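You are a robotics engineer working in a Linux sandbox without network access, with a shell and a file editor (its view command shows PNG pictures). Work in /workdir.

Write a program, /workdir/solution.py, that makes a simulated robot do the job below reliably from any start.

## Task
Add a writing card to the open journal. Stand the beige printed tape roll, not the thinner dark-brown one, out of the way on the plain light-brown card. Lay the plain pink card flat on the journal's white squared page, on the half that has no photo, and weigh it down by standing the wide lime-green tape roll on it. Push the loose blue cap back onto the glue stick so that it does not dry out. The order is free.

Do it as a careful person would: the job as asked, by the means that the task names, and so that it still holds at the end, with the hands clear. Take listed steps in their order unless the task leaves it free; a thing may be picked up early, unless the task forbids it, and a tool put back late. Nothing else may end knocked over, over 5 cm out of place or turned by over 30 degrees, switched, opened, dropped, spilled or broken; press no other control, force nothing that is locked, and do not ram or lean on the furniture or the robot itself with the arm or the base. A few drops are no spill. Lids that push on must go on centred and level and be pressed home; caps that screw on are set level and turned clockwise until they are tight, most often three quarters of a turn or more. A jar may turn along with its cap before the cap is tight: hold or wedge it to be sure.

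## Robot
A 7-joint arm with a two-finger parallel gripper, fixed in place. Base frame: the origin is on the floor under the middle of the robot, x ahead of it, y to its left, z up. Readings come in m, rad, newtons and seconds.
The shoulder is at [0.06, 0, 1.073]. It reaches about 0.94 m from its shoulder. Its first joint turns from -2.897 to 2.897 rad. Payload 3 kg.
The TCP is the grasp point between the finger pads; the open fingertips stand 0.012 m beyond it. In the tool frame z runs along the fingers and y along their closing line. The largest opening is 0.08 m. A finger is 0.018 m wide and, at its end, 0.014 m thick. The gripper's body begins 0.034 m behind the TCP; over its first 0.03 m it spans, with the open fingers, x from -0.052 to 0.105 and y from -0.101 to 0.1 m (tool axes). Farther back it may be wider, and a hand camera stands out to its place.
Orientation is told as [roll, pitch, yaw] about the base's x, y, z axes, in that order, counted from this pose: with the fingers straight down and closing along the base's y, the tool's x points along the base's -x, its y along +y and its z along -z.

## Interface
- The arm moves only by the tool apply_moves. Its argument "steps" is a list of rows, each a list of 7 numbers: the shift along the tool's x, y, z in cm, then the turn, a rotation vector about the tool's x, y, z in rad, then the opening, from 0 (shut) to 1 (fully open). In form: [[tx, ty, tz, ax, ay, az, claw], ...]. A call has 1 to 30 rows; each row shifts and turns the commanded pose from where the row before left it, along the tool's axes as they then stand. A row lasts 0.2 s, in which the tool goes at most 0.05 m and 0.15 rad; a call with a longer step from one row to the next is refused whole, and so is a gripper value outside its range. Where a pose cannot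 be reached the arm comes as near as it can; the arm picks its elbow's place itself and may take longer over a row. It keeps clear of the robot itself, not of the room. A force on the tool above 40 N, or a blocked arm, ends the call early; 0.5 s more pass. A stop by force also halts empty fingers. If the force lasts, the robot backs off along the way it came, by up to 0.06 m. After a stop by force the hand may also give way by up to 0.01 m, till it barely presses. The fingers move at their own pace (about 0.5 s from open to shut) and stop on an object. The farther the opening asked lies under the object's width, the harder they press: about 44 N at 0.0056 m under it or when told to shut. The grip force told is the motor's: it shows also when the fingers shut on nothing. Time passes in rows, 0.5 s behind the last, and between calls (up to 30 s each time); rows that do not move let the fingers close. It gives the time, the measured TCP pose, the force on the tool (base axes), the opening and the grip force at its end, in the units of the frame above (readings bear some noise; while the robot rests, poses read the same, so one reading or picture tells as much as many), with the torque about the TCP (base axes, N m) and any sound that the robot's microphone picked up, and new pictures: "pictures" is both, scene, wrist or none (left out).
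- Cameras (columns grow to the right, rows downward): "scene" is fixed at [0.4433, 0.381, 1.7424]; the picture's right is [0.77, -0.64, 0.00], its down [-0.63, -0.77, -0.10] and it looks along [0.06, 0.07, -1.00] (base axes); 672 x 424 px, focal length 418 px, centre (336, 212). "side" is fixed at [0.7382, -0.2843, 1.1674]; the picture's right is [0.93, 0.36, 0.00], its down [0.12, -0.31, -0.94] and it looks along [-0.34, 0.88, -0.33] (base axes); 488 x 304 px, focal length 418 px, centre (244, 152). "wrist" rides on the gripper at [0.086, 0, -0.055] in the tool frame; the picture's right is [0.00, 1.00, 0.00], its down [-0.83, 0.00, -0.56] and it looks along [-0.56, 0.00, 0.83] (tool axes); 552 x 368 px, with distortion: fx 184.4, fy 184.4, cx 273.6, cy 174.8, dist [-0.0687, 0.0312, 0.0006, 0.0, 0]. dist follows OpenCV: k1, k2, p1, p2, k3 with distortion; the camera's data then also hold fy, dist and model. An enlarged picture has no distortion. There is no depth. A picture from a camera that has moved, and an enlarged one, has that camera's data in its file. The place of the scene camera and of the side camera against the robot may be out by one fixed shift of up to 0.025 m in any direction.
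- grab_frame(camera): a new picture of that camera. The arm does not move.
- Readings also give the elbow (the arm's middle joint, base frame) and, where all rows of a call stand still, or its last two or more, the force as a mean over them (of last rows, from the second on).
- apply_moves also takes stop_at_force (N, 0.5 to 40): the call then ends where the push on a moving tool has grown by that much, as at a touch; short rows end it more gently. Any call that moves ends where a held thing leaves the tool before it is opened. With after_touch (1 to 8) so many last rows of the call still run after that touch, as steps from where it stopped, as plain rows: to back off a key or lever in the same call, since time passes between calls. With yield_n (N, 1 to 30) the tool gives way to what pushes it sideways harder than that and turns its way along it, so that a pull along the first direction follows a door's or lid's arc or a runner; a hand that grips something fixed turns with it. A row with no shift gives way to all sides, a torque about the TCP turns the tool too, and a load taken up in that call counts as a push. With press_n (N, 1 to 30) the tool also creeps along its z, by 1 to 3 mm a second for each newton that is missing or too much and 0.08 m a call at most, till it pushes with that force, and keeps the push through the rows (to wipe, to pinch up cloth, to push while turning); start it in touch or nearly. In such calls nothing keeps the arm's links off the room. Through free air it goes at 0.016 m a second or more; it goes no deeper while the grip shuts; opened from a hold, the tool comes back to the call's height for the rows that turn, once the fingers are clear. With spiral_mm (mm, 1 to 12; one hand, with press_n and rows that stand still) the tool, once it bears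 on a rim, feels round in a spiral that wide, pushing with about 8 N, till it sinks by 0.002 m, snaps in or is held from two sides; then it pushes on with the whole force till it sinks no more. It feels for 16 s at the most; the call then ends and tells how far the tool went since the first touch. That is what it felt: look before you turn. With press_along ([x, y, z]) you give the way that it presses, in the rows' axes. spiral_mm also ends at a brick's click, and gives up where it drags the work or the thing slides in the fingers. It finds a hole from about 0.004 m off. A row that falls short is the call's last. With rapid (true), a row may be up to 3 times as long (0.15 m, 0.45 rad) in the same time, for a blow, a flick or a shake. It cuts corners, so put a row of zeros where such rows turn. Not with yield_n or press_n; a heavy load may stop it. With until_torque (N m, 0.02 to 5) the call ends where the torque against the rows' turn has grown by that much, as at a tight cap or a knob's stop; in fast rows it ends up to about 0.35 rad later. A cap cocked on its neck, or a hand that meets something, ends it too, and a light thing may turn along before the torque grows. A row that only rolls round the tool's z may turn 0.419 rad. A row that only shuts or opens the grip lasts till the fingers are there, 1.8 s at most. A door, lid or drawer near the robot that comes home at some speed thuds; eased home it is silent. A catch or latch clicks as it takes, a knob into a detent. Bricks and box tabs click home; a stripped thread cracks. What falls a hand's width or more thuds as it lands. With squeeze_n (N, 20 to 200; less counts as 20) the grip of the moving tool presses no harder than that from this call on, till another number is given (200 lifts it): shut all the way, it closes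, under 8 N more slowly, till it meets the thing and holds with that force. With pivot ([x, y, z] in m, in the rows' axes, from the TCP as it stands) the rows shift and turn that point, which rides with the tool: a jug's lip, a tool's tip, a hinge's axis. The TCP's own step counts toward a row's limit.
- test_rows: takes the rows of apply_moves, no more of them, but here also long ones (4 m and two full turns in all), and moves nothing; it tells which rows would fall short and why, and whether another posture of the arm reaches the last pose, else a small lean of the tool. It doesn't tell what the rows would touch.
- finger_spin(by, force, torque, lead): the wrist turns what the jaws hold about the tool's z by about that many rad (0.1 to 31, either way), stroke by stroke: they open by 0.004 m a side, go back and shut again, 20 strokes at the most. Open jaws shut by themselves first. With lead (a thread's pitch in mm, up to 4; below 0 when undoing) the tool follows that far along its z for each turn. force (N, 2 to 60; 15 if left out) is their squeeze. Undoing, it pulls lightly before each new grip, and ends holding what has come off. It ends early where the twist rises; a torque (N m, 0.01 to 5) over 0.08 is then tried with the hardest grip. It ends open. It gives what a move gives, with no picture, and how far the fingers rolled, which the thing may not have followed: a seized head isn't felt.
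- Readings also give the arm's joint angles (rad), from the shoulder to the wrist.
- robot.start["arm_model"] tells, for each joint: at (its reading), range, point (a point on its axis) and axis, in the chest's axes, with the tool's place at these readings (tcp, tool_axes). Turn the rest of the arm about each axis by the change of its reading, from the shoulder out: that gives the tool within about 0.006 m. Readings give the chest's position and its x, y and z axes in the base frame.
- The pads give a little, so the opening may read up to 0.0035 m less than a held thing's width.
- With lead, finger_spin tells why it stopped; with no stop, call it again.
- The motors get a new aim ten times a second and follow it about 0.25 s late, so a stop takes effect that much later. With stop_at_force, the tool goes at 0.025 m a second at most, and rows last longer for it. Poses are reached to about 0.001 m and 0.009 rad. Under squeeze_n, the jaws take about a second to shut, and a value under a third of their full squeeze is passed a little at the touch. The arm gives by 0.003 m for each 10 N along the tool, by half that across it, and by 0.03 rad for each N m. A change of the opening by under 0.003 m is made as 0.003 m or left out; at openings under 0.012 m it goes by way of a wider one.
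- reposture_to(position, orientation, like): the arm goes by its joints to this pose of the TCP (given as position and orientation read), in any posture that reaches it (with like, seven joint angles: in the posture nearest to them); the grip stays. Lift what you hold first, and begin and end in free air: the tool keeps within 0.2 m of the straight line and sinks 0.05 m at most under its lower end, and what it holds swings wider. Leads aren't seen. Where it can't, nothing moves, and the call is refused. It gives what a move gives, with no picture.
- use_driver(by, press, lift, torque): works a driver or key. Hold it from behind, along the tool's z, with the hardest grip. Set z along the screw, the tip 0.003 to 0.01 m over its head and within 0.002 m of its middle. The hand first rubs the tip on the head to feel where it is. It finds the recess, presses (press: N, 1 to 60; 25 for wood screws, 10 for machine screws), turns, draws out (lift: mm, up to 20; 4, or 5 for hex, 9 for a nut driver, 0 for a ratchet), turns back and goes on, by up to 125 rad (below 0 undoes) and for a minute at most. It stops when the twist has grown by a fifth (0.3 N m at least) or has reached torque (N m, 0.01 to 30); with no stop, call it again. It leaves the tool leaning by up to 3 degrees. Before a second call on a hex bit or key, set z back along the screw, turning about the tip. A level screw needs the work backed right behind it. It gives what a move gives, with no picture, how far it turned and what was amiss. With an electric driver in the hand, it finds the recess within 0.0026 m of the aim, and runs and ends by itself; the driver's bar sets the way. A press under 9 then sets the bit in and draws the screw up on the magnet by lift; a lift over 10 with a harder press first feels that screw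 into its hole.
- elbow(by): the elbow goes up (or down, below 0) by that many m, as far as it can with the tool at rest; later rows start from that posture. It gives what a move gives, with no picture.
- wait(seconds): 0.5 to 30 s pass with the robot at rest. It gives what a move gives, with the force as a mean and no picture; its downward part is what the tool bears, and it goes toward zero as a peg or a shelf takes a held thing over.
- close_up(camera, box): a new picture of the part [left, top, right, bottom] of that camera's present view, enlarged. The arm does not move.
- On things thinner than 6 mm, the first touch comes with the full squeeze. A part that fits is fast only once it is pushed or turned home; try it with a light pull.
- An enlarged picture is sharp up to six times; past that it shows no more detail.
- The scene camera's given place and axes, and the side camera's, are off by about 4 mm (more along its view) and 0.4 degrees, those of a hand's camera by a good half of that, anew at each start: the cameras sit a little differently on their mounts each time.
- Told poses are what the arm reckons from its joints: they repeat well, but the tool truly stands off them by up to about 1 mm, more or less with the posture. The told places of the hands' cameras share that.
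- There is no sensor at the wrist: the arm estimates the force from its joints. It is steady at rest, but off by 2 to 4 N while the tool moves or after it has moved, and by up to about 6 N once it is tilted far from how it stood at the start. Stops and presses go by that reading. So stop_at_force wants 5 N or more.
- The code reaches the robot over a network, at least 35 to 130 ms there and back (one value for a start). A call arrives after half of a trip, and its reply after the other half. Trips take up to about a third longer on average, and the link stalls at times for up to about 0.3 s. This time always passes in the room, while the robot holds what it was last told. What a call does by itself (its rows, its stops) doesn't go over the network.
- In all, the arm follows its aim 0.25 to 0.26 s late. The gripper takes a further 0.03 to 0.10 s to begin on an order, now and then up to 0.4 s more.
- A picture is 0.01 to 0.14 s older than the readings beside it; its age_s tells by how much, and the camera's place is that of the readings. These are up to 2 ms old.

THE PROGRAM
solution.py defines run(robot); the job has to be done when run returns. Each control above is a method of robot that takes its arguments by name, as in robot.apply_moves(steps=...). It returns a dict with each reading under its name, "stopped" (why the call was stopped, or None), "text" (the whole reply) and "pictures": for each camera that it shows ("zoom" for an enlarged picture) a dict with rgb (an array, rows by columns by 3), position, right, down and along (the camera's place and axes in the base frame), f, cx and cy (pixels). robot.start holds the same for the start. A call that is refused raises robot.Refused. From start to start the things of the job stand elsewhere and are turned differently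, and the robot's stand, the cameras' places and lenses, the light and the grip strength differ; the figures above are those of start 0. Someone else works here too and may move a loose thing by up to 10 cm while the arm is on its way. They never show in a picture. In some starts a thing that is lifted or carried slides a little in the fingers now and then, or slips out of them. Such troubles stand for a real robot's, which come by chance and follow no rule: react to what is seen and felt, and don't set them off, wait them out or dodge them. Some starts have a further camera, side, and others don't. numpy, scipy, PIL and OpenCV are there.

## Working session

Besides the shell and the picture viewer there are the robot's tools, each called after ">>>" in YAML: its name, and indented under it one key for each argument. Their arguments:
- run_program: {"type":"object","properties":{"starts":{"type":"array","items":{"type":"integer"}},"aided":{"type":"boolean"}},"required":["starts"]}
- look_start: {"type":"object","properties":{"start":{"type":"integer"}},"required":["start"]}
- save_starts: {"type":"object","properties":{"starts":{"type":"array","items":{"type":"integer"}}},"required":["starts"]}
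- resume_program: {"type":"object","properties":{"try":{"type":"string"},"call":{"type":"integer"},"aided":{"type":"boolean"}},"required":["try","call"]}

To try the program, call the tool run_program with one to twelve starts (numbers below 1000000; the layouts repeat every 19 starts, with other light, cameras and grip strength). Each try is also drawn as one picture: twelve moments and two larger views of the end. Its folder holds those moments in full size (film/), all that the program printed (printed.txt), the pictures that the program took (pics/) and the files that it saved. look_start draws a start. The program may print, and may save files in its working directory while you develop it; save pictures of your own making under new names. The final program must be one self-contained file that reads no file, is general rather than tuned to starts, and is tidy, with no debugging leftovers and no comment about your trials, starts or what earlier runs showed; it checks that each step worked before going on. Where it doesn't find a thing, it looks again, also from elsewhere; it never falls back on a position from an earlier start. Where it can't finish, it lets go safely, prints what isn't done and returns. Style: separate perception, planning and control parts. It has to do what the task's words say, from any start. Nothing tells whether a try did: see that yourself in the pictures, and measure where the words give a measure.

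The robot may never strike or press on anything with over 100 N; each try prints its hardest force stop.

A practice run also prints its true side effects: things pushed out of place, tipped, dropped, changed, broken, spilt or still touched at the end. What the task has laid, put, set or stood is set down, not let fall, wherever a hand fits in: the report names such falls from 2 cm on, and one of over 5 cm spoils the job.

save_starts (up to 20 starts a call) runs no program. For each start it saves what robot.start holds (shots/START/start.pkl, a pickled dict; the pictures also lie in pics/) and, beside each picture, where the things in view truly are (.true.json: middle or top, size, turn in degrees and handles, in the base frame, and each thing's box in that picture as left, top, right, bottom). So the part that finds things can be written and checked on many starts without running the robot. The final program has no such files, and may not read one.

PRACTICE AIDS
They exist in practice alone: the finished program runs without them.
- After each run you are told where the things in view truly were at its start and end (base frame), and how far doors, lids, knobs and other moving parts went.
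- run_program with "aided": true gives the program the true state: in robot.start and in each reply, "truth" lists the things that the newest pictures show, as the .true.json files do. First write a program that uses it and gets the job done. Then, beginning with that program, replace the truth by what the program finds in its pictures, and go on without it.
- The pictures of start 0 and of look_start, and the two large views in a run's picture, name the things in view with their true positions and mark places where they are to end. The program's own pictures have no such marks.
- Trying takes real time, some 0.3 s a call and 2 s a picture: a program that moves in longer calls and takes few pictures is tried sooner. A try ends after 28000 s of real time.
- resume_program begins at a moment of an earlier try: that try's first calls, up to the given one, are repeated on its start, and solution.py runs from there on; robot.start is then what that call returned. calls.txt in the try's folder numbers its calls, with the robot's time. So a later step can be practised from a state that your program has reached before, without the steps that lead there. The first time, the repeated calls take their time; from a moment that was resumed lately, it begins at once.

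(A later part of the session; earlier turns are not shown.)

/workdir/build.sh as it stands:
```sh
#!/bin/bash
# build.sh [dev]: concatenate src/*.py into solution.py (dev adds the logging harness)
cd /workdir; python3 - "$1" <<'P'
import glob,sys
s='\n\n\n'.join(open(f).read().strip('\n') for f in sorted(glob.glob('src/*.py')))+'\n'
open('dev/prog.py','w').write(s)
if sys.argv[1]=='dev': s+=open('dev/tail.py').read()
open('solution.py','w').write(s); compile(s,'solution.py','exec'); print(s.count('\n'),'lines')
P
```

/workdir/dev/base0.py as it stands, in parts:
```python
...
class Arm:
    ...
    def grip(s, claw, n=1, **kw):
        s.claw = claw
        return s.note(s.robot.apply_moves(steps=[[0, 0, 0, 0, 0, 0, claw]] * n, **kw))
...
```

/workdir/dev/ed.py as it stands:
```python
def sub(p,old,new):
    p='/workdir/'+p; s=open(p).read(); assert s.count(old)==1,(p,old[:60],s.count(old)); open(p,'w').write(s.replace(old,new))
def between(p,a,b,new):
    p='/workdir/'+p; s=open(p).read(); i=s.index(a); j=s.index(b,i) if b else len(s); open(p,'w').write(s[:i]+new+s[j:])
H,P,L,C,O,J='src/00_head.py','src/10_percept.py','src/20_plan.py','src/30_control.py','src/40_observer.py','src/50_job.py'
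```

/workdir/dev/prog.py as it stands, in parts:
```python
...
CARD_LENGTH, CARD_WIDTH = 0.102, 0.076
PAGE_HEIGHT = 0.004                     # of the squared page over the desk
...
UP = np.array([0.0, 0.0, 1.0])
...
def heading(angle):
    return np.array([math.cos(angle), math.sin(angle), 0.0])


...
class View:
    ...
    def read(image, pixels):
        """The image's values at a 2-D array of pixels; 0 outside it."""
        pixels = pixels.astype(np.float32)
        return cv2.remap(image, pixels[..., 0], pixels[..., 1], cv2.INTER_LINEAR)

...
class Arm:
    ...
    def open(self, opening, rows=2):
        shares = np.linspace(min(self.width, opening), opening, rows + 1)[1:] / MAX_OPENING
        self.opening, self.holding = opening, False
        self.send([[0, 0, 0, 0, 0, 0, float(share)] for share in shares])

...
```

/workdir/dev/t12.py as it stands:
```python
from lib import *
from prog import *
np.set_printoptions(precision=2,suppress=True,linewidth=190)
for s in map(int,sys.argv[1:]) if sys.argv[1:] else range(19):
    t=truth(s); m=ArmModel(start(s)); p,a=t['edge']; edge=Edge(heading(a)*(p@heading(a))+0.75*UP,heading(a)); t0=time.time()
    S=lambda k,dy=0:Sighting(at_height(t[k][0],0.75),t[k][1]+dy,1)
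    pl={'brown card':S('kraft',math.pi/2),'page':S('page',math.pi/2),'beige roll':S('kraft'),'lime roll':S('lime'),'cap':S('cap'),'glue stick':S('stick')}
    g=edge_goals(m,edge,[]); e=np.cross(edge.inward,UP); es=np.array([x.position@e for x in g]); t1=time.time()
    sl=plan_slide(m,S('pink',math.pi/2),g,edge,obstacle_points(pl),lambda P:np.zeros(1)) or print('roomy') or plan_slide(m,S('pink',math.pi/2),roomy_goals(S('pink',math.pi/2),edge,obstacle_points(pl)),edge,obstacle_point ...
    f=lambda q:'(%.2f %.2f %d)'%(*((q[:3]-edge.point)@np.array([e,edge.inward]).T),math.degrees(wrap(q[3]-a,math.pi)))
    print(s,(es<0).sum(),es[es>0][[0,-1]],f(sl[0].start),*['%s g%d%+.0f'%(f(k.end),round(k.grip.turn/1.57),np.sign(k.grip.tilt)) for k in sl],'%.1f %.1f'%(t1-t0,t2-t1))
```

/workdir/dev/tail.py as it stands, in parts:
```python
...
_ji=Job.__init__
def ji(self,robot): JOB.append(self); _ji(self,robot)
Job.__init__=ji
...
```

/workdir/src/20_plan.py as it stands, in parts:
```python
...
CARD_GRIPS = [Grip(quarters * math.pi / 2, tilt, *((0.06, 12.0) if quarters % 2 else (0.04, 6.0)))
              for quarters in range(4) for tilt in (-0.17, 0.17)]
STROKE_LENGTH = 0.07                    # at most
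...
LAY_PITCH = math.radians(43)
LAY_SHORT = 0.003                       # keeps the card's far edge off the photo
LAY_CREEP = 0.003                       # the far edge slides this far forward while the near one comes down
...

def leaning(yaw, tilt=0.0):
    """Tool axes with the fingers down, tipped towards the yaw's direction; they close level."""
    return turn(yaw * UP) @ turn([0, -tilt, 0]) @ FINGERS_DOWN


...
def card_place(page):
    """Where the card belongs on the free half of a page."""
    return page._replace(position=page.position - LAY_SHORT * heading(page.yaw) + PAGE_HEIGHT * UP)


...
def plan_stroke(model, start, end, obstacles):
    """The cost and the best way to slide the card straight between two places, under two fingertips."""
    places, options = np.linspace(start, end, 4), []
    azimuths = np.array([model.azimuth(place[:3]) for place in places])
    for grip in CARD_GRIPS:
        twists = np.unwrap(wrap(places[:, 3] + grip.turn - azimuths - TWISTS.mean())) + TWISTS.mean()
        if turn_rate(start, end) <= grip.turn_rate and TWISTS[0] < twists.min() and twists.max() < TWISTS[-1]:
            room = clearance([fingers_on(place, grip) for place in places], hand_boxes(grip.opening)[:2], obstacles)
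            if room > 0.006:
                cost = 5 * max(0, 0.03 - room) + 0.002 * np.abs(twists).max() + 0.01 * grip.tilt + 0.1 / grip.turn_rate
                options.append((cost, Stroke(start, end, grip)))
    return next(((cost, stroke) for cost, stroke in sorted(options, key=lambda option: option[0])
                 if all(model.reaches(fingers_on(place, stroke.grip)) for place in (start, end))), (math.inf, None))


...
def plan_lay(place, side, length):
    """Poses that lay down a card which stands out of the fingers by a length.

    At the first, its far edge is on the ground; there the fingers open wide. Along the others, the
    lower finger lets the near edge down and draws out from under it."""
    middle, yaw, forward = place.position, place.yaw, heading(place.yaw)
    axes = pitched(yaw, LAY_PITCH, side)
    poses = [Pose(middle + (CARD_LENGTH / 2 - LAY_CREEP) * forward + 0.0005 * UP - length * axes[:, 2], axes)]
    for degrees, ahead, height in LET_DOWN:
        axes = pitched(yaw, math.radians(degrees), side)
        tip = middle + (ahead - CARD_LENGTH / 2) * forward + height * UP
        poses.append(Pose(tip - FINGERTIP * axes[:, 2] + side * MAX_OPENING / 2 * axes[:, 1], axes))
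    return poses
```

```bash
cd /workdir; grep -B42 -A14 "no free way" runs/026_start200/log.txt | cut -c1-150; echo; grep -B12 "lime roll has moved" runs/026_start202/log.txt | cut -c1-170
```

```text
  #93 SEE pink card [0.4206 0.3074 0.7507] 75.8 score 0.00 err [1.6 0.4]
  slide 1 [0.4206 0.3074 0.7507 1.3226] [0.42   0.2681 0.7507 1.57  ] [ 4.71 -0.17  0.06 12.  ] 0.0
  #95 apply 1  t 123.0 [0.4201, 0.311, 0.9056] F [-1.2, -1.1, 0.0] w 0.0612 
  #96 apply 3  t 124.1 [0.4196, 0.3105, 0.7979] F [-0.8, -1.8, 0.3] w 0.0612 
  #97 SEE pink card [0.4209 0.3074 0.7507] 75.7 score 0.00 err [1.9 0.4]
  #98 apply 8 {'stop_at_force': 6} t 126.5 [0.422, 0.3116, 0.7692] F [1.0, -0.1, -1.1] w 0.0612 
  #99 apply 13 {'stop_at_force': 6} t 128.6 [0.4214, 0.3108, 0.7646] F [-0.3, -0.4, 1.7] w 0.061 stopped in row 8: the force on the tool changed by as
  #100 apply 8 {'stop_at_force': 6} t 129.9 [0.4214, 0.3108, 0.7646] F [-0.4, -0.1, 1.3] w 0.061 stopped in row 4: the force on the tool changed by as
   TRUE pink jour [0.42, 0.268, 0.75] 3.0 0
  #101 apply 16  t 133.7 [0.4189, 0.2678, 0.7758] F [-0.3, 0.6, 1.5] w 0.0612 
  #102 apply 7  t 135.6 [0.4194, 0.2678, 0.9053] F [-1.3, -1.5, 0.5] w 0.0612 
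  #103 SEE pink card [0.4207 0.2681 0.7507] 92.6 score 0.00 err [0.7 0.1]
pinch_card
  #104 apply 8  t 137.8 [0.4252, 0.1816, 0.9716] F [-0.1, 0.2, 0.6] w 0.04 
  #105 repos 0  t 140.8 [0.4247, 0.1801, 0.971] F [-1.5, 3.5, 1.5] w 0.04 
  #106 apply 4  t 142.1 [0.4251, 0.181, 0.8214] F [-0.6, 2.2, 0.7] w 0.04 
  #107 SEE pink card [0.4208 0.2667 0.7507] 92.4 score 0.00 err [ 0.8 -1.3]
  #108 apply 4  t 143.6 [0.4248, 0.1804, 0.7517] F [-0.9, 1.1, 1.8] w 0.04 
  #109 apply 13 {'stop_at_force': 6} t 146.7 [0.4226, 0.2318, 0.7516] F [-0.2, 2.9, 1.8] w 0.04 
  #110 apply 3 {'squeeze_n': 40} t 148.1 [0.4234, 0.2313, 0.7516] F [-0.4, 3.5, 1.2] w 0.0005 
   TRUE pink jour [0.418, 0.267, 0.77] 3.0 0
  #111 apply 3  t 149.2 [0.4219, 0.2305, 0.7703] F [-0.9, 3.2, 1.1] w 0.0005 
   TRUE pink jour [0.418, 0.287, 0.822] 2.0 43
  #112 apply 7  t 151.2 [0.4208, 0.2608, 0.8473] F [-1.9, 0.2, 1.7] w 0.0005 
  #113 SEE pink card None r 0.02 0.07
put_card_down
  #114 apply 1  t 152.0 [0.421, 0.2602, 0.845] F [-1.7, 0.1, 2.6] w 0.0005 
   TRUE pink jour [0.469, 0.707, 0.821] 2.0 43
  #115 apply 14  t 155.4 [0.4717, 0.6806, 0.8462] F [0.2, -0.3, 1.8] w 0.0005 
  #116 SEE page [0.4723 0.7002 0.7507] 92.0 score 0.69 err [1.3 1.2]
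   TRUE pink jour [0.469, 0.707, 0.79] 2.0 43
  #117 apply 8 {'stop_at_force': 6} t 157.6 [0.4719, 0.6807, 0.8158] F [-1.2, 1.6, 1.0] w 0.0005 
   TRUE pink jour [0.47, 0.699, 0.771] 2.0 19
  #118 apply 6  t 159.6 [0.4722, 0.6807, 0.8156] F [-1.3, 1.7, 1.1] w 0.08 
   TRUE pink jour [0.468, 0.7, 0.755] 0.0 0
  #119 apply 16  t 163.3 [0.473, 0.6651, 0.7876] F [-1.8, -0.8, 1.1] w 0.08 
  #120 apply 3  t 164.5 [0.4732, 0.6647, 0.8261] F [-1.5, 1.1, 2.2] w 0.08 
slide_card page
locate pink card
  #121 apply 2  t 165.4 [0.4731, 0.6645, 0.8976] F [-0.4, -1.0, 0.9] w 0.08 
  #122 apply 11  t 168.2 [0.4602, 0.6788, 0.8999] F [-0.1, 0.0, 0.9] w 0.08 
  #123 SEE pink card [0.468  0.7015 0.7547] 90.4 score 1.00 err [-0.   1.5]
PRINT Setback: there is no free way to slide the pink card
recover
  #124 apply 2  t 199.2 [0.4602, 0.6788, 0.9001] F [0.1, 0.2, 1.1] w 0.08 
  #125 apply 1  t 199.9 [0.46, 0.6787, 0.9052] F [-0.4, -0.2, 0.4] w 0.08 
locate pink card
  #126 apply 1  t 200.7 [0.457, 0.6822, 0.9053] F [1.7, -1.2, 0.1] w 0.08 
  #127 apply 1  t 201.4 [0.4565, 0.6815, 0.9013] F [1.1, -1.4, 1.2] w 0.08 
  #128 SEE pink card [0.4689 0.701  0.7547] 90.4 score 0.99 err [0.9 1. ]
  #129 SEE page [0.4713 0.7006 0.7507] 92.0 score 0.69 err [0.3 1.6]
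locate lime roll
  #130 apply 8  t 203.8 [0.2085, 0.732, 0.9002] F [-2.2, 0.5, 0.0] w 0.08 
  #131 SEE lime roll [0.2094 0.7319 0.7507] -99.7 score 0.80 err [0.4 0.9]
locate pink card
  #132 apply 8  t 206.2 [0.457, 0.6825, 0.9007] F [-0.1, 0.0, 1.7] w 0.08 
  #133 SEE pink card [0.4698 0.7011 0.7547] 90.4 score 0.99 err [1.8 1.1]

  #126 SEE pink card [0.4228 0.6987 0.7544] 90.4 score 1.00 err [ 1.8 -1.3]
locate lime roll
  #127 apply 8  t 189.0 [0.1609, 0.7316, 0.8988] F [1.9, 0.3, -1.3] w 0.0799 
  #128 SEE lime roll [0.1593 0.7302 0.7504] -99.8 score 0.77 err [ 0.3 -0.8]
plan_move lime roll
  -> [array([ 0.74,  1.44,  0.78,  0.  , -0.  , -0.1 ]), array([ 0.79,  1.09,  0.78,  0.  ,  0.  , -0.1 ])]
take lime roll
  #129 apply 1  t 190.2 [0.1601, 0.7302, 0.8992] F [1.1, 1.1, -0.2] w 0.0799 
   TRUE wide lime [0.139, 0.687, 0.766] 162.0 0
  #130 apply 2  t 191.1 [0.1585, 0.7307, 0.8237] F [-0.3, 0.9, 0.1] w 0.0799 
   TRUE wide lime [0.136, 0.681, 0.766] 163.0 0
  #131 SEE lime roll [0.149  0.7088 0.7504] -92.3 score 0.80 err [13.  27.8]
PRINT Setback: the lime roll has moved
```

```bash
cd /workdir && PYTHONPATH=dev python3 - <<'E'
from ed import *
sub(L,"for quarters in range(4) for tilt in (-0.17, 0.17)]","for quarters in range(4) for tilt in (-0.33, -0.17, 0.17, 0.33)]")
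sub(L,'''                cost = 5 * max(0, 0.03 - room) + 0.002 * np.abs(twists).max() + 0.01 * grip.tilt + 0.1 / grip.turn_rate
''','''                cost = 5 * max(0, 0.03 - room) + 0.002 * np.abs(twists).max() + 0.1 / grip.turn_rate \\
                    + 0.01 * grip.tilt + max(0, abs(grip.tilt) - 0.2)
''')
between(L,'LAY_SHORT = ','\n\ndef leaning','''LAY_SHORT = 0.005                       # the card's far edge lands short, and creeps on as the near one comes down
LET_DOWN = ((50, 0.011, 0.014), (56, 0.006, 0.008), (61, 0.002, 0.005),     # the lower fingertip's pitch in degrees,
            (64, -0.002, 0.004), (64, -0.014, 0.004))                       # reach under the card, and height
''')
sub(L,"(CARD_LENGTH / 2 - LAY_CREEP)","(CARD_LENGTH / 2 - LAY_SHORT)")
sub(L,'''    """Where the card belongs on the free half of a page."""
    return page._replace(position=page.position - LAY_SHORT * heading(page.yaw) + PAGE_HEIGHT * UP)''','''    """Where the card belongs on the free half of a page: just clear of the photo."""
    return page._replace(position=page.position - 0.001 * heading(page.yaw) + PAGE_HEIGHT * UP)''')
E
./build.sh dev; cd dev; time python3 t12.py 2>&1 | cut -c1-150 | tail -22; cd ..; for d in runs/026* runs/022*; do echo $d $(ls $d/pics | grep -c side) $(grep real $d/log.txt); done; ls shots/*/pics/000_side.png | wc -l; ls shots | wc -l
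```

```text
1606 lines
0 0 [0.42 0.64] (0.41 0.07 25) (0.42 0.02 0) g1-1 0.1 0.0
1 0 [0.42 0.64] (0.36 0.08 -77) (0.41 0.05 -38) g1-1 (0.46 0.02 0) g3-1 0.1 0.1
2 0 [0.36 0.58] (0.47 0.06 -41) (0.52 0.02 0) g1-1 0.1 0.1
3 0 [0.4  0.64] (0.10 0.13 4) (0.16 0.10 4) g1-1 (0.22 0.08 3) g1-1 (0.28 0.06 1) g1-1 (0.34 0.04 0) g1-1 (0.40 0.02 0) g1-1 0.1 1.0
4 0 [0.42 0.64] (0.44 0.16 -26) (0.44 0.09 -13) g1-1 (0.44 0.02 0) g1-1 0.1 0.4
5 0 [0.42 0.64] (0.38 0.14 48) (0.40 0.08 24) g3-1 (0.42 0.02 0) g3-1 0.1 0.1
6 0 [0.36 0.6 ] (0.31 0.12 86) (0.31 0.05 41) g1-1 (0.36 0.02 0) g1-1 0.1 0.1
7 0 [0.36 0.58] (0.55 0.14 51) (0.51 0.11 36) g2-1 (0.48 0.09 22) g2+1 (0.48 0.02 0) g3+1 0.1 1.1
8 0 [0.36 0.58] (0.49 0.15 -17) (0.49 0.08 -8) g1-1 (0.50 0.02 0) g1-1 0.1 0.5
9 0 [0.4  0.64] (0.01 0.10 -49) (0.07 0.09 -40) g3-1 (0.14 0.07 -32) g3-1 (0.20 0.06 -24) g3-1 (0.27 0.05 -16) g1-1 (0.33 0.03 -8) g1-1 (0.40 0.02 0) 
10 0 [0.42 0.64] (0.41 0.10 -33) (0.42 0.06 -16) g3-1 (0.42 0.02 0) g3-1 0.1 0.1
11 0 [0.42 0.66] (0.35 0.13 -7) (0.39 0.07 -4) g3-1 (0.42 0.02 0) g3-1 0.1 0.2
12 0 [0.42 0.64] (0.35 0.17 0) (0.37 0.12 0) g1-1 (0.40 0.07 0) g1-1 (0.42 0.02 0) g1-1 0.1 0.6
13 0 [0.36 0.58] (0.34 0.06 -31) (0.31 0.07 -23) g2-1 (0.36 0.02 0) g2-1 0.1 0.5
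14 0 [0.36 0.58] (0.28 0.11 -8) (0.33 0.06 -3) g1-1 (0.36 0.02 0) g1-1 0.1 0.2
15 0 [0.42 0.66] (0.34 0.07 -56) (0.38 0.04 -27) g3-1 (0.42 0.02 0) g1-1 0.1 0.1
16 0 [0.42 0.66] (0.36 0.08 7) (0.38 0.06 4) g1-1 (0.42 0.02 0) g1-1 0.1 0.1
17 0 [0.36 0.6 ] (0.46 0.06 -89) (0.40 0.09 -45) g1-1 (0.40 0.02 0) g3-1 0.1 0.2
18 0 [0.42 0.64] (0.41 0.20 -21) (0.41 0.13 -12) g1-1 (0.41 0.07 -6) g1-1 (0.42 0.02 0) g1-1 0.1 0.7
runs/026_start200 2 real 440.0392394065857 cpu 94.919318611
runs/026_start201 2 real 317.4200484752655 cpu 8.335501776
runs/026_start202 2 real 354.4159998893738 cpu 11.305923398
runs/026_start204 2 real 332.18695282936096 cpu 8.820901899
runs/026_start205 2 real 326.3070161342621 cpu 8.613385109
runs/026_start206 2 real 320.35080432891846 cpu 8.887309658
runs/026_start207 2 real 335.1682095527649 cpu 8.677699026
runs/026_start208 2 real 339.8108956813812 cpu 9.631610126
runs/022_start100 2 real 223.86539006233215 cpu 6.72895627
runs/022_start103 2 real 271.0392870903015 cpu 7.599801418
runs/022_start107 2 real 257.2674148082733 cpu 8.167425756
runs/022_start108 44 real 894.2526292800903 cpu 48.752636646
79
79
real	0m10.284s
user	0m9.896s
sys	0m0.191s
```

```bash
cd /workdir && python3 - <<'E'
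p='dev/tail.py'; s=open(p).read()
s=s.replace("def ji(self,robot): JOB.append(self); _ji(self,robot)","""NOSIDE=True
def ji(self,robot):
    JOB.append(self); _ji(self,robot)
    if NOSIDE: self.eye.pictures={k:v for k,v in self.eye.pictures.items() if k!='side'}""")
open(p,'w').write(s)
E
./build.sh dev
```

```text
1609 lines
```

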